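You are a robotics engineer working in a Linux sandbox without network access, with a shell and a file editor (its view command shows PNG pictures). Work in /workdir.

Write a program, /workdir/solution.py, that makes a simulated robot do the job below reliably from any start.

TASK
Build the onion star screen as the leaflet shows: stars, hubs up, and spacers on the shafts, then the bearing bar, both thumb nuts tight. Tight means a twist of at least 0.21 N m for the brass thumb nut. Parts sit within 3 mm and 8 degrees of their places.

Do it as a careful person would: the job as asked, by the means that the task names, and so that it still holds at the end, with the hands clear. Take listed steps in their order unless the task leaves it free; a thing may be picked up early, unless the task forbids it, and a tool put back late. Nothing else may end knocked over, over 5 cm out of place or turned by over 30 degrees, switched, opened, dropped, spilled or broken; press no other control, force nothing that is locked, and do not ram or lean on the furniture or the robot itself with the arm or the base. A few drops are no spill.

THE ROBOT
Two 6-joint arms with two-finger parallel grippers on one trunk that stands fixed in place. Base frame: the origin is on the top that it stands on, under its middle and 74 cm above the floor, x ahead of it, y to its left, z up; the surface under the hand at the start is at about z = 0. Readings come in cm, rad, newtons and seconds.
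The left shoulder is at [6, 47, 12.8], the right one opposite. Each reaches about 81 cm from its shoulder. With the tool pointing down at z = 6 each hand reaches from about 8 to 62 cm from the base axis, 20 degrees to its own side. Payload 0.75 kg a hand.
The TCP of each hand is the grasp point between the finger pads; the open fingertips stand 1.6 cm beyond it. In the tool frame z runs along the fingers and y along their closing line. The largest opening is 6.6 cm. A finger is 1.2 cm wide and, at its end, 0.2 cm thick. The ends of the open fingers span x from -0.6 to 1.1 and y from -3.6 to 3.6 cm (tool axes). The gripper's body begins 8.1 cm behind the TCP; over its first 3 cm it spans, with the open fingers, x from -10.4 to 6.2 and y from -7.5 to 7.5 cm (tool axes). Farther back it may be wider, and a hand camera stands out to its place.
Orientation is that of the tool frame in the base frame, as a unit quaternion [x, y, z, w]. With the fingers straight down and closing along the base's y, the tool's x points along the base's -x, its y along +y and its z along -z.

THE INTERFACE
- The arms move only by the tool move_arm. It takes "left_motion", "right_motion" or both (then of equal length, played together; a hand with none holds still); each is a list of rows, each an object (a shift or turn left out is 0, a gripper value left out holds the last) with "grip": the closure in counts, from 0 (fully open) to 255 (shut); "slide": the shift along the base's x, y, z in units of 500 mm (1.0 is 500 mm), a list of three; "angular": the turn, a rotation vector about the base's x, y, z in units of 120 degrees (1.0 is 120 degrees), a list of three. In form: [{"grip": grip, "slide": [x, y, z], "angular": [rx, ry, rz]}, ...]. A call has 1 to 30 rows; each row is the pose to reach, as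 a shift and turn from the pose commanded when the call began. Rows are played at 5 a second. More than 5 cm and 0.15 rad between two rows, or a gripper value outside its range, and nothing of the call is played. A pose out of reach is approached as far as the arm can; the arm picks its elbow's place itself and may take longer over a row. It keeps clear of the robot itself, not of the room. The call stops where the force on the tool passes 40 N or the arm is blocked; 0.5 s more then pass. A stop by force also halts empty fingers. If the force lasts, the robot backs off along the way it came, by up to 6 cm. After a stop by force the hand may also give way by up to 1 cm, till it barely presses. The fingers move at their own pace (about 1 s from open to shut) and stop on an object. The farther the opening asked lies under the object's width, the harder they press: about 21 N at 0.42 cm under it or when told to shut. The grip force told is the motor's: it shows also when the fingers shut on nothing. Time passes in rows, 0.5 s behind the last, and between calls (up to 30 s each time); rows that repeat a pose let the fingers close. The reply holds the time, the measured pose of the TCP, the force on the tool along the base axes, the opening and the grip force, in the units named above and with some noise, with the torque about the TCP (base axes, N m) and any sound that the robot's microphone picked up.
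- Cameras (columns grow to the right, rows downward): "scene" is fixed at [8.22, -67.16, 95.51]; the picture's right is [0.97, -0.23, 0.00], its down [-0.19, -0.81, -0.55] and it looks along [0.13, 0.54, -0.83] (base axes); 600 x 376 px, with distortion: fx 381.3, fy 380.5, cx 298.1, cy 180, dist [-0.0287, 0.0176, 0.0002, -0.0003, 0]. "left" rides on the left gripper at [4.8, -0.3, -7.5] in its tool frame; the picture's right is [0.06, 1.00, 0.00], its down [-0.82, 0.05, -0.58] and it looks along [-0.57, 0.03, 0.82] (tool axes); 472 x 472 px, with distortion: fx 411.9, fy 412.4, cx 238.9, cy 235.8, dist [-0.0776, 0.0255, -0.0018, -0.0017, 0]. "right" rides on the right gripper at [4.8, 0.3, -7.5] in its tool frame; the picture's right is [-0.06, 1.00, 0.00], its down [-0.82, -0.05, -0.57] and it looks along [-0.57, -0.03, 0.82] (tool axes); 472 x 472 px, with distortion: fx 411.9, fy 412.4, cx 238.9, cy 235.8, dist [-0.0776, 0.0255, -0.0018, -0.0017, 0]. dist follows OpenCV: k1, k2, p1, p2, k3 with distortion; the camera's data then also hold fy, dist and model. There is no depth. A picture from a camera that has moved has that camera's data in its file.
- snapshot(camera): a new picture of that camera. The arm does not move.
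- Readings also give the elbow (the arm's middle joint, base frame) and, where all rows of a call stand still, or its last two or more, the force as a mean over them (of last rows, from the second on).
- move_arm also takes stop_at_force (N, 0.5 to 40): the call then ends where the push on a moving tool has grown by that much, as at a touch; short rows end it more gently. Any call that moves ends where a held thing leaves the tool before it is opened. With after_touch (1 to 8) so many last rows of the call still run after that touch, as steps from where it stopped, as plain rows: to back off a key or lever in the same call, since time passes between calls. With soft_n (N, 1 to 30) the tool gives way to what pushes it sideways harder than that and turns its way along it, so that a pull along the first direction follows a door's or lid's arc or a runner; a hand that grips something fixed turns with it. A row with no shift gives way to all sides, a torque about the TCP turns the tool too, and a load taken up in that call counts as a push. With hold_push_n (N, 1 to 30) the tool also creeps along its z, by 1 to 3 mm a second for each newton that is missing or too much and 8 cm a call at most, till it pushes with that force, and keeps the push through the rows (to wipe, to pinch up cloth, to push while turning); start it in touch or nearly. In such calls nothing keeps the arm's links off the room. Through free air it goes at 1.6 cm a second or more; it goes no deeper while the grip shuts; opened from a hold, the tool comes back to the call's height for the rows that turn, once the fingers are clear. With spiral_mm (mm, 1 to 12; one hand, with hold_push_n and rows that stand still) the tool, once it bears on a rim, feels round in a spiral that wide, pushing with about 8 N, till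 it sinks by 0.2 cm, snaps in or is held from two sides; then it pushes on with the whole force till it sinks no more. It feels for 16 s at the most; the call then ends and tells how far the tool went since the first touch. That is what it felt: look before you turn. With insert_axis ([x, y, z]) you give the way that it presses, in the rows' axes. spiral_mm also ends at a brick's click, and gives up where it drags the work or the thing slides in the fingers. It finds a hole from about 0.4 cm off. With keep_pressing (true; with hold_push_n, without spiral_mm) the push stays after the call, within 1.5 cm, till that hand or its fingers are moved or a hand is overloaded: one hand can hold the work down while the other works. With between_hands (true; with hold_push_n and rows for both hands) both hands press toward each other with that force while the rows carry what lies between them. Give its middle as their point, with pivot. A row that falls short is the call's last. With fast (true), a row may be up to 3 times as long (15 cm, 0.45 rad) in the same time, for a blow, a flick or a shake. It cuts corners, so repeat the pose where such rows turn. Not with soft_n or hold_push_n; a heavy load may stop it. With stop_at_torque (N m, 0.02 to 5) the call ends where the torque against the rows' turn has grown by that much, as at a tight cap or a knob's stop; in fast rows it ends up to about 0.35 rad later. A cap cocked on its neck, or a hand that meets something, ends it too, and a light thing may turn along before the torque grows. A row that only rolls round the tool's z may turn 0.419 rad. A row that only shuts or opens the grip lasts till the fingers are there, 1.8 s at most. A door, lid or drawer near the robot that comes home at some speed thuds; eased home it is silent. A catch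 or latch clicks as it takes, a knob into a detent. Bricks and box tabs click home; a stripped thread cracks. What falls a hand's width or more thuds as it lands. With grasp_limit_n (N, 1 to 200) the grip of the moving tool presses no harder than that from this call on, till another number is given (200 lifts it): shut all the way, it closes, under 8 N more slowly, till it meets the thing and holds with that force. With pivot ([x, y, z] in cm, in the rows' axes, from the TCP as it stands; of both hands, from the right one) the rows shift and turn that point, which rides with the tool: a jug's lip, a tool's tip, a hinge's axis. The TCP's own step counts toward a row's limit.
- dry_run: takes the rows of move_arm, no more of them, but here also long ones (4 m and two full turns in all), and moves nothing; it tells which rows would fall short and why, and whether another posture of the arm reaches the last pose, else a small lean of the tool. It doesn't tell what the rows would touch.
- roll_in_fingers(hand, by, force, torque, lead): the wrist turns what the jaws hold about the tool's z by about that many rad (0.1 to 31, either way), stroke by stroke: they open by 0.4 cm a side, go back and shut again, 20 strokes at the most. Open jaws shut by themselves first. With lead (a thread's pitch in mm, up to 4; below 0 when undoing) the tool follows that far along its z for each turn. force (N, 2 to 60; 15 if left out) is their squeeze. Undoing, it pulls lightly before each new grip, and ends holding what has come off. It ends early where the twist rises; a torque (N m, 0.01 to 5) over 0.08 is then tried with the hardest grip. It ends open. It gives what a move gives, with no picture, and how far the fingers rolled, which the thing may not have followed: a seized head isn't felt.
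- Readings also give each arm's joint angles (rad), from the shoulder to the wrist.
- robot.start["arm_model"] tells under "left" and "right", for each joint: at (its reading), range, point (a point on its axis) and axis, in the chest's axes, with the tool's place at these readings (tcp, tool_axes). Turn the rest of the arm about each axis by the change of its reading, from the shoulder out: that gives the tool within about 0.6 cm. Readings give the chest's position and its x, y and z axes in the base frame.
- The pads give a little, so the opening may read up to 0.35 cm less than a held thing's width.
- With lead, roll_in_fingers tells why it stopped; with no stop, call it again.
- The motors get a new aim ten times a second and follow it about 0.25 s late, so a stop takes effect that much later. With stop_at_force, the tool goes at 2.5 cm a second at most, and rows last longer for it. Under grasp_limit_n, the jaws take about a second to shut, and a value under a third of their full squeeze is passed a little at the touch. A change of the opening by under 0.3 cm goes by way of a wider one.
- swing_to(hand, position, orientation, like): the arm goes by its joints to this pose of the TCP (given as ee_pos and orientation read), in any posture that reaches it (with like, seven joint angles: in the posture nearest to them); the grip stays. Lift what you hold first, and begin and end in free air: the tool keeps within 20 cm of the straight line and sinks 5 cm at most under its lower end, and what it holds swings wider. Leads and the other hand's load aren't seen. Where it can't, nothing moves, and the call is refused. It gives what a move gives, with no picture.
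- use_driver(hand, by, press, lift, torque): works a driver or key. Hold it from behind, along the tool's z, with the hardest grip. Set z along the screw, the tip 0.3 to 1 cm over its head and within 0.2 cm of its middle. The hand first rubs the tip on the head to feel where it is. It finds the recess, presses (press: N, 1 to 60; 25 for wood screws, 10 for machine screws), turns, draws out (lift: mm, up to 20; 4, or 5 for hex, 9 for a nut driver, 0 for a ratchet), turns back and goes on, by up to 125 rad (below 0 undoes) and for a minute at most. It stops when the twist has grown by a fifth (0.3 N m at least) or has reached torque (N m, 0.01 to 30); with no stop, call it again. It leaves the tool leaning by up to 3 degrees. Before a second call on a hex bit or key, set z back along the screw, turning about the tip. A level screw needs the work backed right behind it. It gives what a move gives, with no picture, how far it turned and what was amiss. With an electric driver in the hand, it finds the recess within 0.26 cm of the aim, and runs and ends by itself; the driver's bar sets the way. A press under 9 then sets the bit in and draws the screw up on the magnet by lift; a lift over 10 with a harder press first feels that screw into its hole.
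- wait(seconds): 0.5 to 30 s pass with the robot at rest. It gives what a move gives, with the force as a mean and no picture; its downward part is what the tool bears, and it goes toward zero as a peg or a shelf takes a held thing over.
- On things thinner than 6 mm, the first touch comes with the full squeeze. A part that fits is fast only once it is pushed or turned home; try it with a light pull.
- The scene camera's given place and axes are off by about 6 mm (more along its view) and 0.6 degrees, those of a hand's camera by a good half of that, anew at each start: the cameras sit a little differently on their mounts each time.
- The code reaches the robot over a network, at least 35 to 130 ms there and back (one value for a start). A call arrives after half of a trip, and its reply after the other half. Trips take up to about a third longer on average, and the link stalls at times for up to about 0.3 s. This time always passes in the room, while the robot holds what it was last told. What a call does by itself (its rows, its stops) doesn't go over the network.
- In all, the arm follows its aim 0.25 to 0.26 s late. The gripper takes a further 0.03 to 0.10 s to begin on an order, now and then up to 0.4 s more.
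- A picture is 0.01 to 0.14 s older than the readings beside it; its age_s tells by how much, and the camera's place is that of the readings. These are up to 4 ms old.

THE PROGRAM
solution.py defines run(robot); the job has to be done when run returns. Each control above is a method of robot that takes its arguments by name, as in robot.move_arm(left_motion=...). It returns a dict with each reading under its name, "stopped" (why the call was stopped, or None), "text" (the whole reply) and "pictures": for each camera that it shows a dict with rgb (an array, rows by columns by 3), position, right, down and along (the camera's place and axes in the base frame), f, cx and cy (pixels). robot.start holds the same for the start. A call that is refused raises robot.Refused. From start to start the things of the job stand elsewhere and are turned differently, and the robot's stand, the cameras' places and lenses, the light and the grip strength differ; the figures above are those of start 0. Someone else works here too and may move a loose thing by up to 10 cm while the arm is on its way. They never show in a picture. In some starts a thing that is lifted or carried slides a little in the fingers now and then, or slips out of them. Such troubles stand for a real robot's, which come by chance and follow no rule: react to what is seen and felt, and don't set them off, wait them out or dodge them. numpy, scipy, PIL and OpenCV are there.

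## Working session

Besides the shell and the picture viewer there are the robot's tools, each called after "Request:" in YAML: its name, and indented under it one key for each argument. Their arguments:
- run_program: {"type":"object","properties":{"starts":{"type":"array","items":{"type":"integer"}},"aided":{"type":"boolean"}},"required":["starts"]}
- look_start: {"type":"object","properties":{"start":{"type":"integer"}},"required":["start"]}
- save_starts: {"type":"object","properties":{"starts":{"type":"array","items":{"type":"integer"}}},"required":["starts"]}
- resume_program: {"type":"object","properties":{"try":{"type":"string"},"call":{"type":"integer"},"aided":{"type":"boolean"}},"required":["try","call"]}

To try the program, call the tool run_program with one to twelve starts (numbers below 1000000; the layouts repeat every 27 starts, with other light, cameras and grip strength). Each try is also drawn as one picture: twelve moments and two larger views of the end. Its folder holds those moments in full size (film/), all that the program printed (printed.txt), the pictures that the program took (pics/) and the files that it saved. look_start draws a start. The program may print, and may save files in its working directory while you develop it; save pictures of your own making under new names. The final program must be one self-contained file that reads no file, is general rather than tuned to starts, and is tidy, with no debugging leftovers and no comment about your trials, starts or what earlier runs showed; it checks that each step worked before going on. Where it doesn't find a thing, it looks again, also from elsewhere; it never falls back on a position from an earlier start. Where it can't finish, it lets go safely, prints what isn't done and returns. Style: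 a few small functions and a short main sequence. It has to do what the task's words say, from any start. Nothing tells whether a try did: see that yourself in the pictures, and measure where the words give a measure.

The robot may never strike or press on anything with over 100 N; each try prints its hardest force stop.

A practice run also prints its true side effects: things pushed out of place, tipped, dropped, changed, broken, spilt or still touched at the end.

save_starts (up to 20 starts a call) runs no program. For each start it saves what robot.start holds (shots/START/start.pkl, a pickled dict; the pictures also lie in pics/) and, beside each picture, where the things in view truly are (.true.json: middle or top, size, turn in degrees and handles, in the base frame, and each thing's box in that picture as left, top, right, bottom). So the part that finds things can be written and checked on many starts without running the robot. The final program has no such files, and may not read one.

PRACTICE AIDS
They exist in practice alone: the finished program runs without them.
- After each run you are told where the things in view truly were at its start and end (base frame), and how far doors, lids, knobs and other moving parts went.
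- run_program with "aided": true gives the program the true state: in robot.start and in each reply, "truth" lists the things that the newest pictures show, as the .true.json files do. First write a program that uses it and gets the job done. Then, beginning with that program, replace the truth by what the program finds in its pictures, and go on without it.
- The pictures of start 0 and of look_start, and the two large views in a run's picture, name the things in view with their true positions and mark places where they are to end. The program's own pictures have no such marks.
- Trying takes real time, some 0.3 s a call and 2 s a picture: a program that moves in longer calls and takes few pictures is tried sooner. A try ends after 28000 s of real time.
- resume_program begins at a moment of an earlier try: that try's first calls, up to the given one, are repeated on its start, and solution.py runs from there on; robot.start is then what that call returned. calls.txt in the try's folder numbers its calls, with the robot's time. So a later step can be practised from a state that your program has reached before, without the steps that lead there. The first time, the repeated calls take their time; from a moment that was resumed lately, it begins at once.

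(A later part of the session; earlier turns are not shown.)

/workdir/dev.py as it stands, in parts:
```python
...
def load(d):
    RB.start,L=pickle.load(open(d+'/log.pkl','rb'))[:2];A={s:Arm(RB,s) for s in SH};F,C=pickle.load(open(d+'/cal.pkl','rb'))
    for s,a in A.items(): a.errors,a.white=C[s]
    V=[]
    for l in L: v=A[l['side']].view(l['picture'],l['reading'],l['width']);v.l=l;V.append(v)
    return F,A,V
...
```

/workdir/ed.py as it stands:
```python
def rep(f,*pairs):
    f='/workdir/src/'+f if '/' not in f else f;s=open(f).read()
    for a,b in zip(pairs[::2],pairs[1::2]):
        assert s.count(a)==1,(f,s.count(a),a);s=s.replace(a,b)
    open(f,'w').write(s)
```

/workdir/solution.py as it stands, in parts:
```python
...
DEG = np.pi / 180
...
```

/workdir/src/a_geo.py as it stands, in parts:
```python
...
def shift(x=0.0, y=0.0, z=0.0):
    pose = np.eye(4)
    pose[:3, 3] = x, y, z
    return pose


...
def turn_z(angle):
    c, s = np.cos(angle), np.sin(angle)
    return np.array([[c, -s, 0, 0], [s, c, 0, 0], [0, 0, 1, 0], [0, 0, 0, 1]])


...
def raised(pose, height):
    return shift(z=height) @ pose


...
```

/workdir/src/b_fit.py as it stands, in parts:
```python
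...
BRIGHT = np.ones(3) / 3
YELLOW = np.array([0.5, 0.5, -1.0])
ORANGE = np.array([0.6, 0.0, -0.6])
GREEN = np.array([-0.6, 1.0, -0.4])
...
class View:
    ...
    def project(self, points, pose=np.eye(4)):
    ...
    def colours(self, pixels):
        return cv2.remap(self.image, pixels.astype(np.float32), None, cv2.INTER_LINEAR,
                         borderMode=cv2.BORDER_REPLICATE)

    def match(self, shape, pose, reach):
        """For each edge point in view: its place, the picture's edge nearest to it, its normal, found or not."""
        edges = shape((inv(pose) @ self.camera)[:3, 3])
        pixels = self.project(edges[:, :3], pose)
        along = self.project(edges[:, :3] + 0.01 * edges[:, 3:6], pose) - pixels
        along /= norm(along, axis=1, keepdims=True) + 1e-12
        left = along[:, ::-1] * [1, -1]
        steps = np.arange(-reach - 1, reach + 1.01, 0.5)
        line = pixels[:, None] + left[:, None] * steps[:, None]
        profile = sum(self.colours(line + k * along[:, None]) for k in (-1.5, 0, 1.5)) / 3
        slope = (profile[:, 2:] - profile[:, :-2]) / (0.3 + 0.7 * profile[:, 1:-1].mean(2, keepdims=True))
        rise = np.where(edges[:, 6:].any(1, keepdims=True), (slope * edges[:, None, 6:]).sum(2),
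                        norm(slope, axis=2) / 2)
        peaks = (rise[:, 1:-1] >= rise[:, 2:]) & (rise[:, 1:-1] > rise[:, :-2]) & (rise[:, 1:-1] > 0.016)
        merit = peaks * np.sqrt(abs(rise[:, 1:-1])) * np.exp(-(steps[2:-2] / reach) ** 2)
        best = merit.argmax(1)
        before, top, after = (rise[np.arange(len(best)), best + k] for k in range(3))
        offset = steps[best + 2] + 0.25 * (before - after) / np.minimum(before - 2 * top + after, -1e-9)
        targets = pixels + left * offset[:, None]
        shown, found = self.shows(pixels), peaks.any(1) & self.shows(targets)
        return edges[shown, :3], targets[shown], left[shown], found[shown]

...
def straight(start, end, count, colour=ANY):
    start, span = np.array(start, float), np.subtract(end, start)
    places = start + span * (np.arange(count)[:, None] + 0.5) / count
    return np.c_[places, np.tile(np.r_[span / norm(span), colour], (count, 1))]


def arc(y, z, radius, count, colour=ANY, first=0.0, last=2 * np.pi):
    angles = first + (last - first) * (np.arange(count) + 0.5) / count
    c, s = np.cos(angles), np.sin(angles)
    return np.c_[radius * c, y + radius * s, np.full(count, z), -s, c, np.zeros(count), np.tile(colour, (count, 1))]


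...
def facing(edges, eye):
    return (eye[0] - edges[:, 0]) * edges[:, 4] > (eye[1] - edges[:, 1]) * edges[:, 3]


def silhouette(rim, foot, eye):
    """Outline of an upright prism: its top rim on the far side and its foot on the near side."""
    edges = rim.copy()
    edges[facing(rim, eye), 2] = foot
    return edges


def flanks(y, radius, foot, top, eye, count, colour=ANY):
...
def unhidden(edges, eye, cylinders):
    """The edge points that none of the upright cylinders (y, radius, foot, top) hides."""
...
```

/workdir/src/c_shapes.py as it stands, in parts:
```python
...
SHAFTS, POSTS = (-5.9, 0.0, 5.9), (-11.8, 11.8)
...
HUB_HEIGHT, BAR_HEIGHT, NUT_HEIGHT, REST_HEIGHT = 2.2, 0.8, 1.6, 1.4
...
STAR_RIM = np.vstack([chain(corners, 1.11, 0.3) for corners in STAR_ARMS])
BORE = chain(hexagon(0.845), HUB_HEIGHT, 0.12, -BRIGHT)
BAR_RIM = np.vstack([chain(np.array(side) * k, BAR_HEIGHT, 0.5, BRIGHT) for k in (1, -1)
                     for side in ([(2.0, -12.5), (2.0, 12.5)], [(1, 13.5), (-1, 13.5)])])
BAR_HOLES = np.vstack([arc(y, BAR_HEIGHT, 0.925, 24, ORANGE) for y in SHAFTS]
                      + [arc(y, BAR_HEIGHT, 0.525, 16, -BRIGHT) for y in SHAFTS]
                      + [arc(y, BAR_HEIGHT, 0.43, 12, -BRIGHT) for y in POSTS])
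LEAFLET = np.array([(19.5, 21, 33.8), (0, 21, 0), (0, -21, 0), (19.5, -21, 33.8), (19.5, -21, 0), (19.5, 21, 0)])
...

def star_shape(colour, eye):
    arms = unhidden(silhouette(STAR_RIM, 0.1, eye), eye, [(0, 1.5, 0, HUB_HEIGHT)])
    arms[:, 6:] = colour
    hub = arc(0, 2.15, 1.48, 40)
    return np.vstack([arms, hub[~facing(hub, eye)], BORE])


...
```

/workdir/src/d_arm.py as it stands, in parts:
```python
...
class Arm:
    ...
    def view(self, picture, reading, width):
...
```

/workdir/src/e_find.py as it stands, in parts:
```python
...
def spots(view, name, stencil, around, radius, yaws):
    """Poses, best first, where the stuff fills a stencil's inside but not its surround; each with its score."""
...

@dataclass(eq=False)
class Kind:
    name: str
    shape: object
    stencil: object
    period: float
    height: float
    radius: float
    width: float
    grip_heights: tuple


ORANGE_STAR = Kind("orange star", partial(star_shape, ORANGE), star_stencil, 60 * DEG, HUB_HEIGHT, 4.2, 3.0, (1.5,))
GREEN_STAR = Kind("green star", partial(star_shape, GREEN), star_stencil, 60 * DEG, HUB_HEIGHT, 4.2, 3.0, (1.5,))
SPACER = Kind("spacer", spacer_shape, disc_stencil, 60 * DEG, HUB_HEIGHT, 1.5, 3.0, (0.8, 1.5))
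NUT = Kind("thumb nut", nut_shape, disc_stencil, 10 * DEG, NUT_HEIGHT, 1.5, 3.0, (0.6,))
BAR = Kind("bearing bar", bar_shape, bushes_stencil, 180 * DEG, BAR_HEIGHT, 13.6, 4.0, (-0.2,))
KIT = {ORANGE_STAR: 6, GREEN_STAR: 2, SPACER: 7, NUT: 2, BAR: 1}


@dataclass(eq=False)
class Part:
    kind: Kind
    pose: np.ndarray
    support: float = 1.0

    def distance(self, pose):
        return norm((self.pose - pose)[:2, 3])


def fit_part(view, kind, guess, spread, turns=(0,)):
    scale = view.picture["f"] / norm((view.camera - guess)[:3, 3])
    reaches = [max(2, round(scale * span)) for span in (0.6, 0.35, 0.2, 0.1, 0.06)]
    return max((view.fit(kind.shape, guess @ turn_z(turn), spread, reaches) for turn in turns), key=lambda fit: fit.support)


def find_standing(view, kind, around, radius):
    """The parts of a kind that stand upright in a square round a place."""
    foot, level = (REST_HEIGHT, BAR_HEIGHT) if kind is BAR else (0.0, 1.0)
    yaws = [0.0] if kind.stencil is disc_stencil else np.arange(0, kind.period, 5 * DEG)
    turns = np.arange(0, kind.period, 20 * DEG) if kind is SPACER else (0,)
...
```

View /workdir/view/a.png

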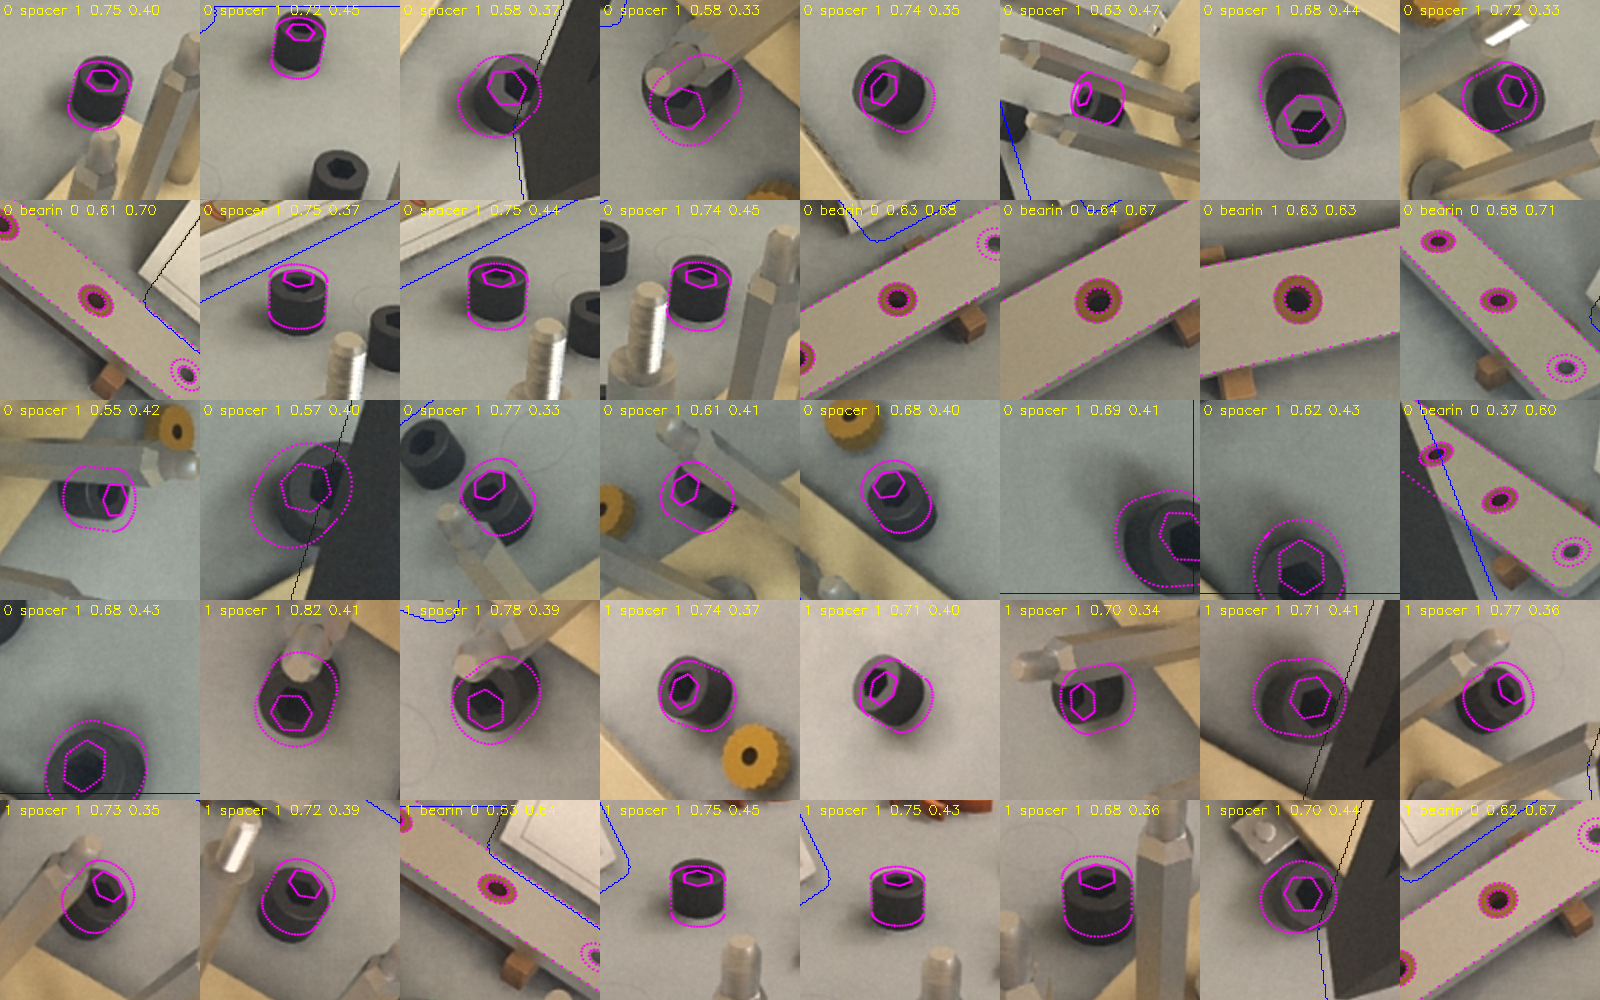

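```bash
cd /workdir && export OMP_NUM_THREADS=1 && python - <<'E'
from ed import rep
rep('b_fit.py','np.sqrt(abs(rise[:, 1:-1]))','rise[:, 1:-1]')
s=open('src/c_shapes.py').read()
s=s[:s.index('def star_shape')]+'''def star_outline(colour, eye):
    arms = unhidden(silhouette(STAR_RIM, 0.1, eye), eye, [(0, 1.5, 0, HUB_HEIGHT)])
    arms[:, 6:] = colour
    hub = arc(0, 2.15, 1.48, 40)
    return np.vstack([arms, hub[~facing(hub, eye)]])


def spacer_outline(eye):
    return np.vstack([silhouette(arc(0, 2.13, 1.49, 60, -BRIGHT), 0.06, eye), flanks(0, 1.49, 0.2, 2.0, eye, 6, -BRIGHT)])


def nut_outline(eye):
    return silhouette(arc(0, NUT_HEIGHT, 1.44, 70, YELLOW), 0.48, eye)


def bar_outline(eye):
    return np.vstack([BAR_RIM] + [arc(y, BAR_HEIGHT, 0.925, 24, ORANGE) for y in SHAFTS])


def leaflet_shape(eye):
    border = LEAFLET[:4] * [1, 0.955, 1] + [0.5, 0, 0.85]
    return np.vstack([straight(a, b, 40, colour) for corners, colour in ((LEAFLET[:4], BRIGHT), (border, -BRIGHT))
                      for a, b in zip(corners, corners[1:])])
'''
open('src/c_shapes.py','w').write(s)
rep('c_shapes.py','''[arc(y, BAR_HEIGHT, 0.925, 24, ORANGE) for y in SHAFTS]
                      + [arc(y, BAR_HEIGHT, 0.525''','[arc(y, BAR_HEIGHT, 0.525','BAR_RIM =','NUT_HOLE = arc(0, NUT_HEIGHT, 0.41, 30, -BRIGHT)\nBAR_RIM =')
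s=open('src/e_find.py').read()
s=s[:s.index('@dataclass(eq=False)\nclass Kind')]+'''@dataclass(eq=False)
class Kind:
    """A sort of part. It looks the same after a turn by its period; the fingertips hold it at one of its grip heights."""
    name: str
    outline: object
    holes: np.ndarray
    stencil: object
    period: float
    height: float
    width: float
    grip_heights: tuple

    def shape(self, eye):
        return np.vstack([self.outline(eye), self.holes])


ORANGE_STAR = Kind("orange star", partial(star_outline, ORANGE), BORE, star_stencil, 60 * DEG, HUB_HEIGHT, 3.0, (1.5,))
GREEN_STAR = Kind("green star", partial(star_outline, GREEN), BORE, star_stencil, 60 * DEG, HUB_HEIGHT, 3.0, (1.5,))
SPACER = Kind("spacer", spacer_outline, BORE, disc_stencil, 60 * DEG, HUB_HEIGHT, 3.0, (0.8, 1.5))
NUT = Kind("thumb nut", nut_outline, NUT_HOLE, disc_stencil, 20 * DEG, NUT_HEIGHT, 3.0, (0.6,))
BAR = Kind("bearing bar", bar_outline, BAR_HOLES, bushes_stencil, 180 * DEG, BAR_HEIGHT, 4.0, (-0.2,))
KIT = {ORANGE_STAR: 6, GREEN_STAR: 2, SPACER: 7, NUT: 2, BAR: 1}


@dataclass(eq=False)
class Part:
    kind: Kind
    pose: np.ndarray
    support: float = 1.0

    def distance(self, pose):
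        return norm((self.pose - pose)[:2, 3])


def fit_part(view, kind, guess, spread, turns=(0,)):
    """Fit the outline first, then the holes too, from each of the turns."""
    scale = view.picture["f"] / norm((view.camera - guess)[:3, 3])
    reaches = [max(2, round(scale * span)) for span in (0.7, 0.4, 0.2, 0.1, 0.05)]
    rough = view.fit(kind.outline, guess, spread, reaches[:3]).pose
    fits = [view.fit(kind.shape, rough @ turn_z(turn), spread, reaches[2:]) for turn in turns]
    return max(fits, key=lambda fit: fit.support)


def find_standing(view, kind, around, radius):
    """The parts of a kind that stand upright in a square round a place."""
    foot, level = (REST_HEIGHT, BAR_HEIGHT) if kind is BAR else (0.0, 1.0)
    yaws = [0.0] if kind.stencil is disc_stencil else np.arange(0, kind.period, 5 * DEG)
    turns = np.arange(0, kind.period, 15 * DEG) if kind is SPACER else (0,)
    spread = [1, 1, 0.2, 0.004, 0.004, 0.002 if kind is NUT else 0.3]
    parts = []
    for score, spot in spots(view, kind.name, kind.stencil, shift(*around[:2, 3], foot + level), radius, yaws):
        if score > 0.4:
            fit = fit_part(view, kind, raised(spot, -level), spread, turns)
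            DET.append((kind.name, score, fit.support, fit.pose))  # DEBUG
            parts += [Part(kind, fit.pose, fit.support * score)] * bool(fit.support > 0.65)
    return parts
DET = []  # DEBUG
'''
open('src/e_find.py','w').write(s)
E
python t1.py
```

```text
0 leaflet [53.894 -5.76  -0.012] 0.5 2.92 1.61 1.4
15.006914138793945
1 leaflet [54.197  4.547 -0.014] 0.1 2.94 1.35 1.4
16.44454789161682
2 leaflet [53.173 -6.302 -0.019] -0.0 1.9 1.77 1.5
15.745062351226807
4 leaflet [54.873  3.464 -0.013] -0.1 2.58 1.44 2.1
14.553076267242432
5 leaflet [53.12  -5.379 -0.013] 1.5 2.73 1.51 1.5
14.32005500793457
12 leaflet [53.738  3.698 -0.014] -0.5 2.73 1.27 1.3
15.088829278945923
24 leaflet [54.613 -5.963 -0.007] 0.3 2.59 1.28 1.5
14.750760078430176
26 leaflet [53.472 -6.02  -0.02 ] 0.2 2.58 2.26 2.0
14.458205461502075
('bearing bar', np.False_) 60 [[0.4, 0.41, 0.56, 0.63, 0.66], [0.1, 0.16, 0.65, 0.71, 0.85]]
('bearing bar', True) 60 [[0.41, 0.53, 0.63, 0.89, 0.98], [0.59, 0.78, 0.94, 0.97, 0.98]]
('green star', True) 61 [[0.41, 0.43, 0.68, 0.81, 0.86], [0.58, 0.74, 0.85, 0.92, 0.95]]
('orange star', True) 200 [[0.4, 0.5, 0.72, 0.82, 0.86], [0.35, 0.79, 0.86, 0.92, 0.95]]
('spacer', np.False_) 138 [[0.4, 0.41, 0.46, 0.65, 0.79], [0.1, 0.17, 0.3, 0.4, 0.51]]
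('spacer', True) 531 [[0.4, 0.6, 0.76, 0.91, 0.99], [0.18, 0.4, 0.95, 0.98, 0.99]]
('thumb nut', np.False_) 39 [[0.4, 0.4, 0.41, 0.55, 0.94], [0.17, 0.18, 0.32, 0.52, 0.89]]
('thumb nut', np.True_) 122 [[0.42, 0.7, 0.92, 0.98, 0.99], [0.21, 0.78, 0.91, 0.96, 0.98]]
```

View /workdir/view/a.png

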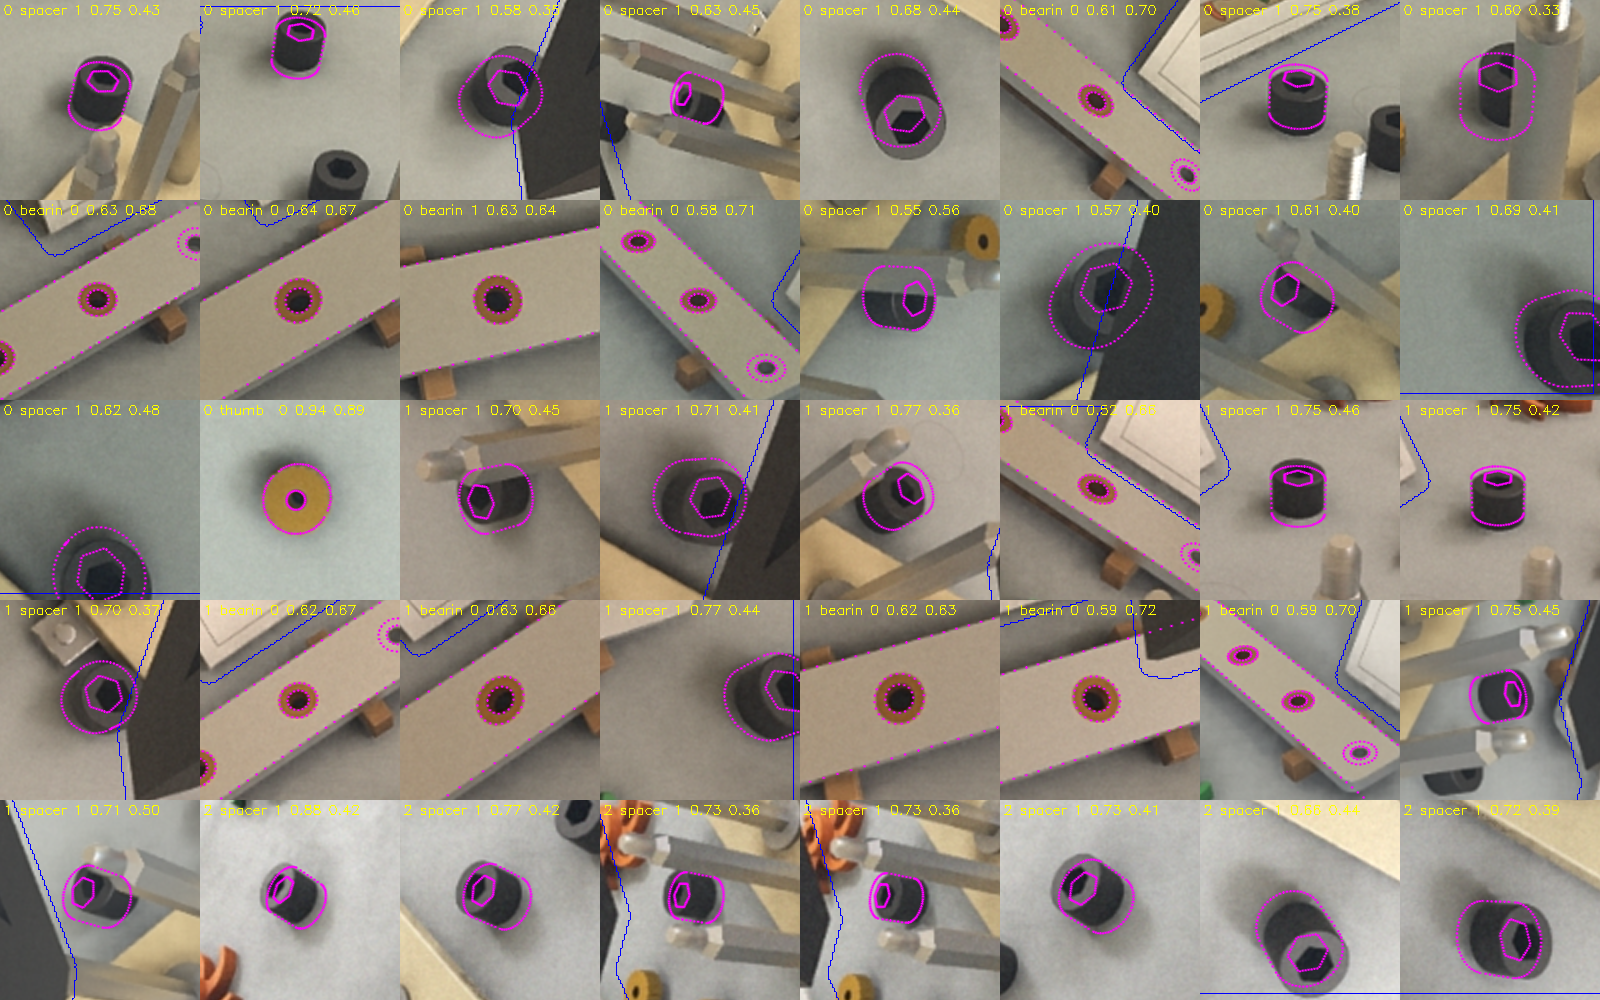

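```bash
cd /workdir && export OMP_NUM_THREADS=1 && python - <<'E'
from ed import rep
rep('e_find.py','(0.7, 0.4, 0.2, 0.1, 0.05)','(1.3, 0.7, 0.35, 0.2, 0.1, 0.05)','reaches[:3]','reaches[:4]','reaches[2:]','reaches[3:]')
E
cat > t2.py <<'E'
from dev import *
for k,y0 in((0,-5.8),(12,3.6)):
    F,A,V=load(f'runs/008_start{k}')
    for i,sg in((12,1),(28,-1)):
        v=V[i];p=v.fit(lambda e:leaflet_shape(e)[:120],shift(53.9,y0),[1,1,.1,.002,.002,.03],(6,3,2)).pose
        d=np.arange(-.6,1.7,.15);u=np.array([.5,0,.866])
        for P in(d[:,None,None]*u+np.linspace(10,19,20)[None,:,None]*[0,sg,0],(21-d)[:,None,None]*[0,sg,0]+np.linspace(2,12,20)[None,:,None]*u): print((v.colours(v.project(P,p)).mean((1,2))*100).astype(int))
print(d)
E
python t2.py; python t1.py | tail -8
```

```text
[31 31 31 31 31 31 31 31 31 31 31 31 30 30 30 30]
[ 53  52  52  63  84 107 107 101  96  90  80  74  73  68  63  55]
[ 86  81  75  76  95 118 124 124 119 114 122 127 127 128 129 130]
[115 115 114 113 123 134 135 135 135 135 123 125 134 135 135 134]
[53 51 49 52 61 72 77 79 78 78 82 86 87 88 89 91]
[ 58  57  56  59  82 114 124 124 124 123 118 115 122 123 122 121]
[39 38 38 38 37 37 36 35 34 33 33 32 32 31 31 31]
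[ 96  92  88  87  94 103 105 102  99  96  92  83  80  80  76  73]
[-0.6  -0.45 -0.3  -0.15  0.    0.15  0.3   0.45  0.6   0.75  0.9   1.05  1.2   1.35  1.5   1.65]
('bearing bar', np.False_) 60 [[0.4, 0.41, 0.56, 0.63, 0.66], [0.1, 0.16, 0.65, 0.71, 0.85]]
('bearing bar', True) 60 [[0.41, 0.53, 0.63, 0.89, 0.98], [0.59, 0.78, 0.93, 0.97, 0.98]]
('green star', True) 61 [[0.41, 0.43, 0.68, 0.81, 0.86], [0.53, 0.74, 0.85, 0.92, 0.96]]
('orange star', True) 200 [[0.4, 0.5, 0.72, 0.82, 0.86], [0.44, 0.79, 0.86, 0.92, 0.95]]
('spacer', np.False_) 117 [[0.4, 0.41, 0.45, 0.51, 0.61], [0.1, 0.16, 0.29, 0.39, 0.48]]
('spacer', True) 552 [[0.4, 0.58, 0.75, 0.9, 0.99], [0.26, 0.8, 0.96, 0.98, 0.99]]
('thumb nut', np.False_) 38 [[0.4, 0.4, 0.41, 0.53, 0.94], [0.17, 0.18, 0.34, 0.52, 0.89]]
('thumb nut', np.True_) 123 [[0.42, 0.7, 0.92, 0.98, 0.99], [0.21, 0.77, 0.9, 0.96, 0.98]]
```

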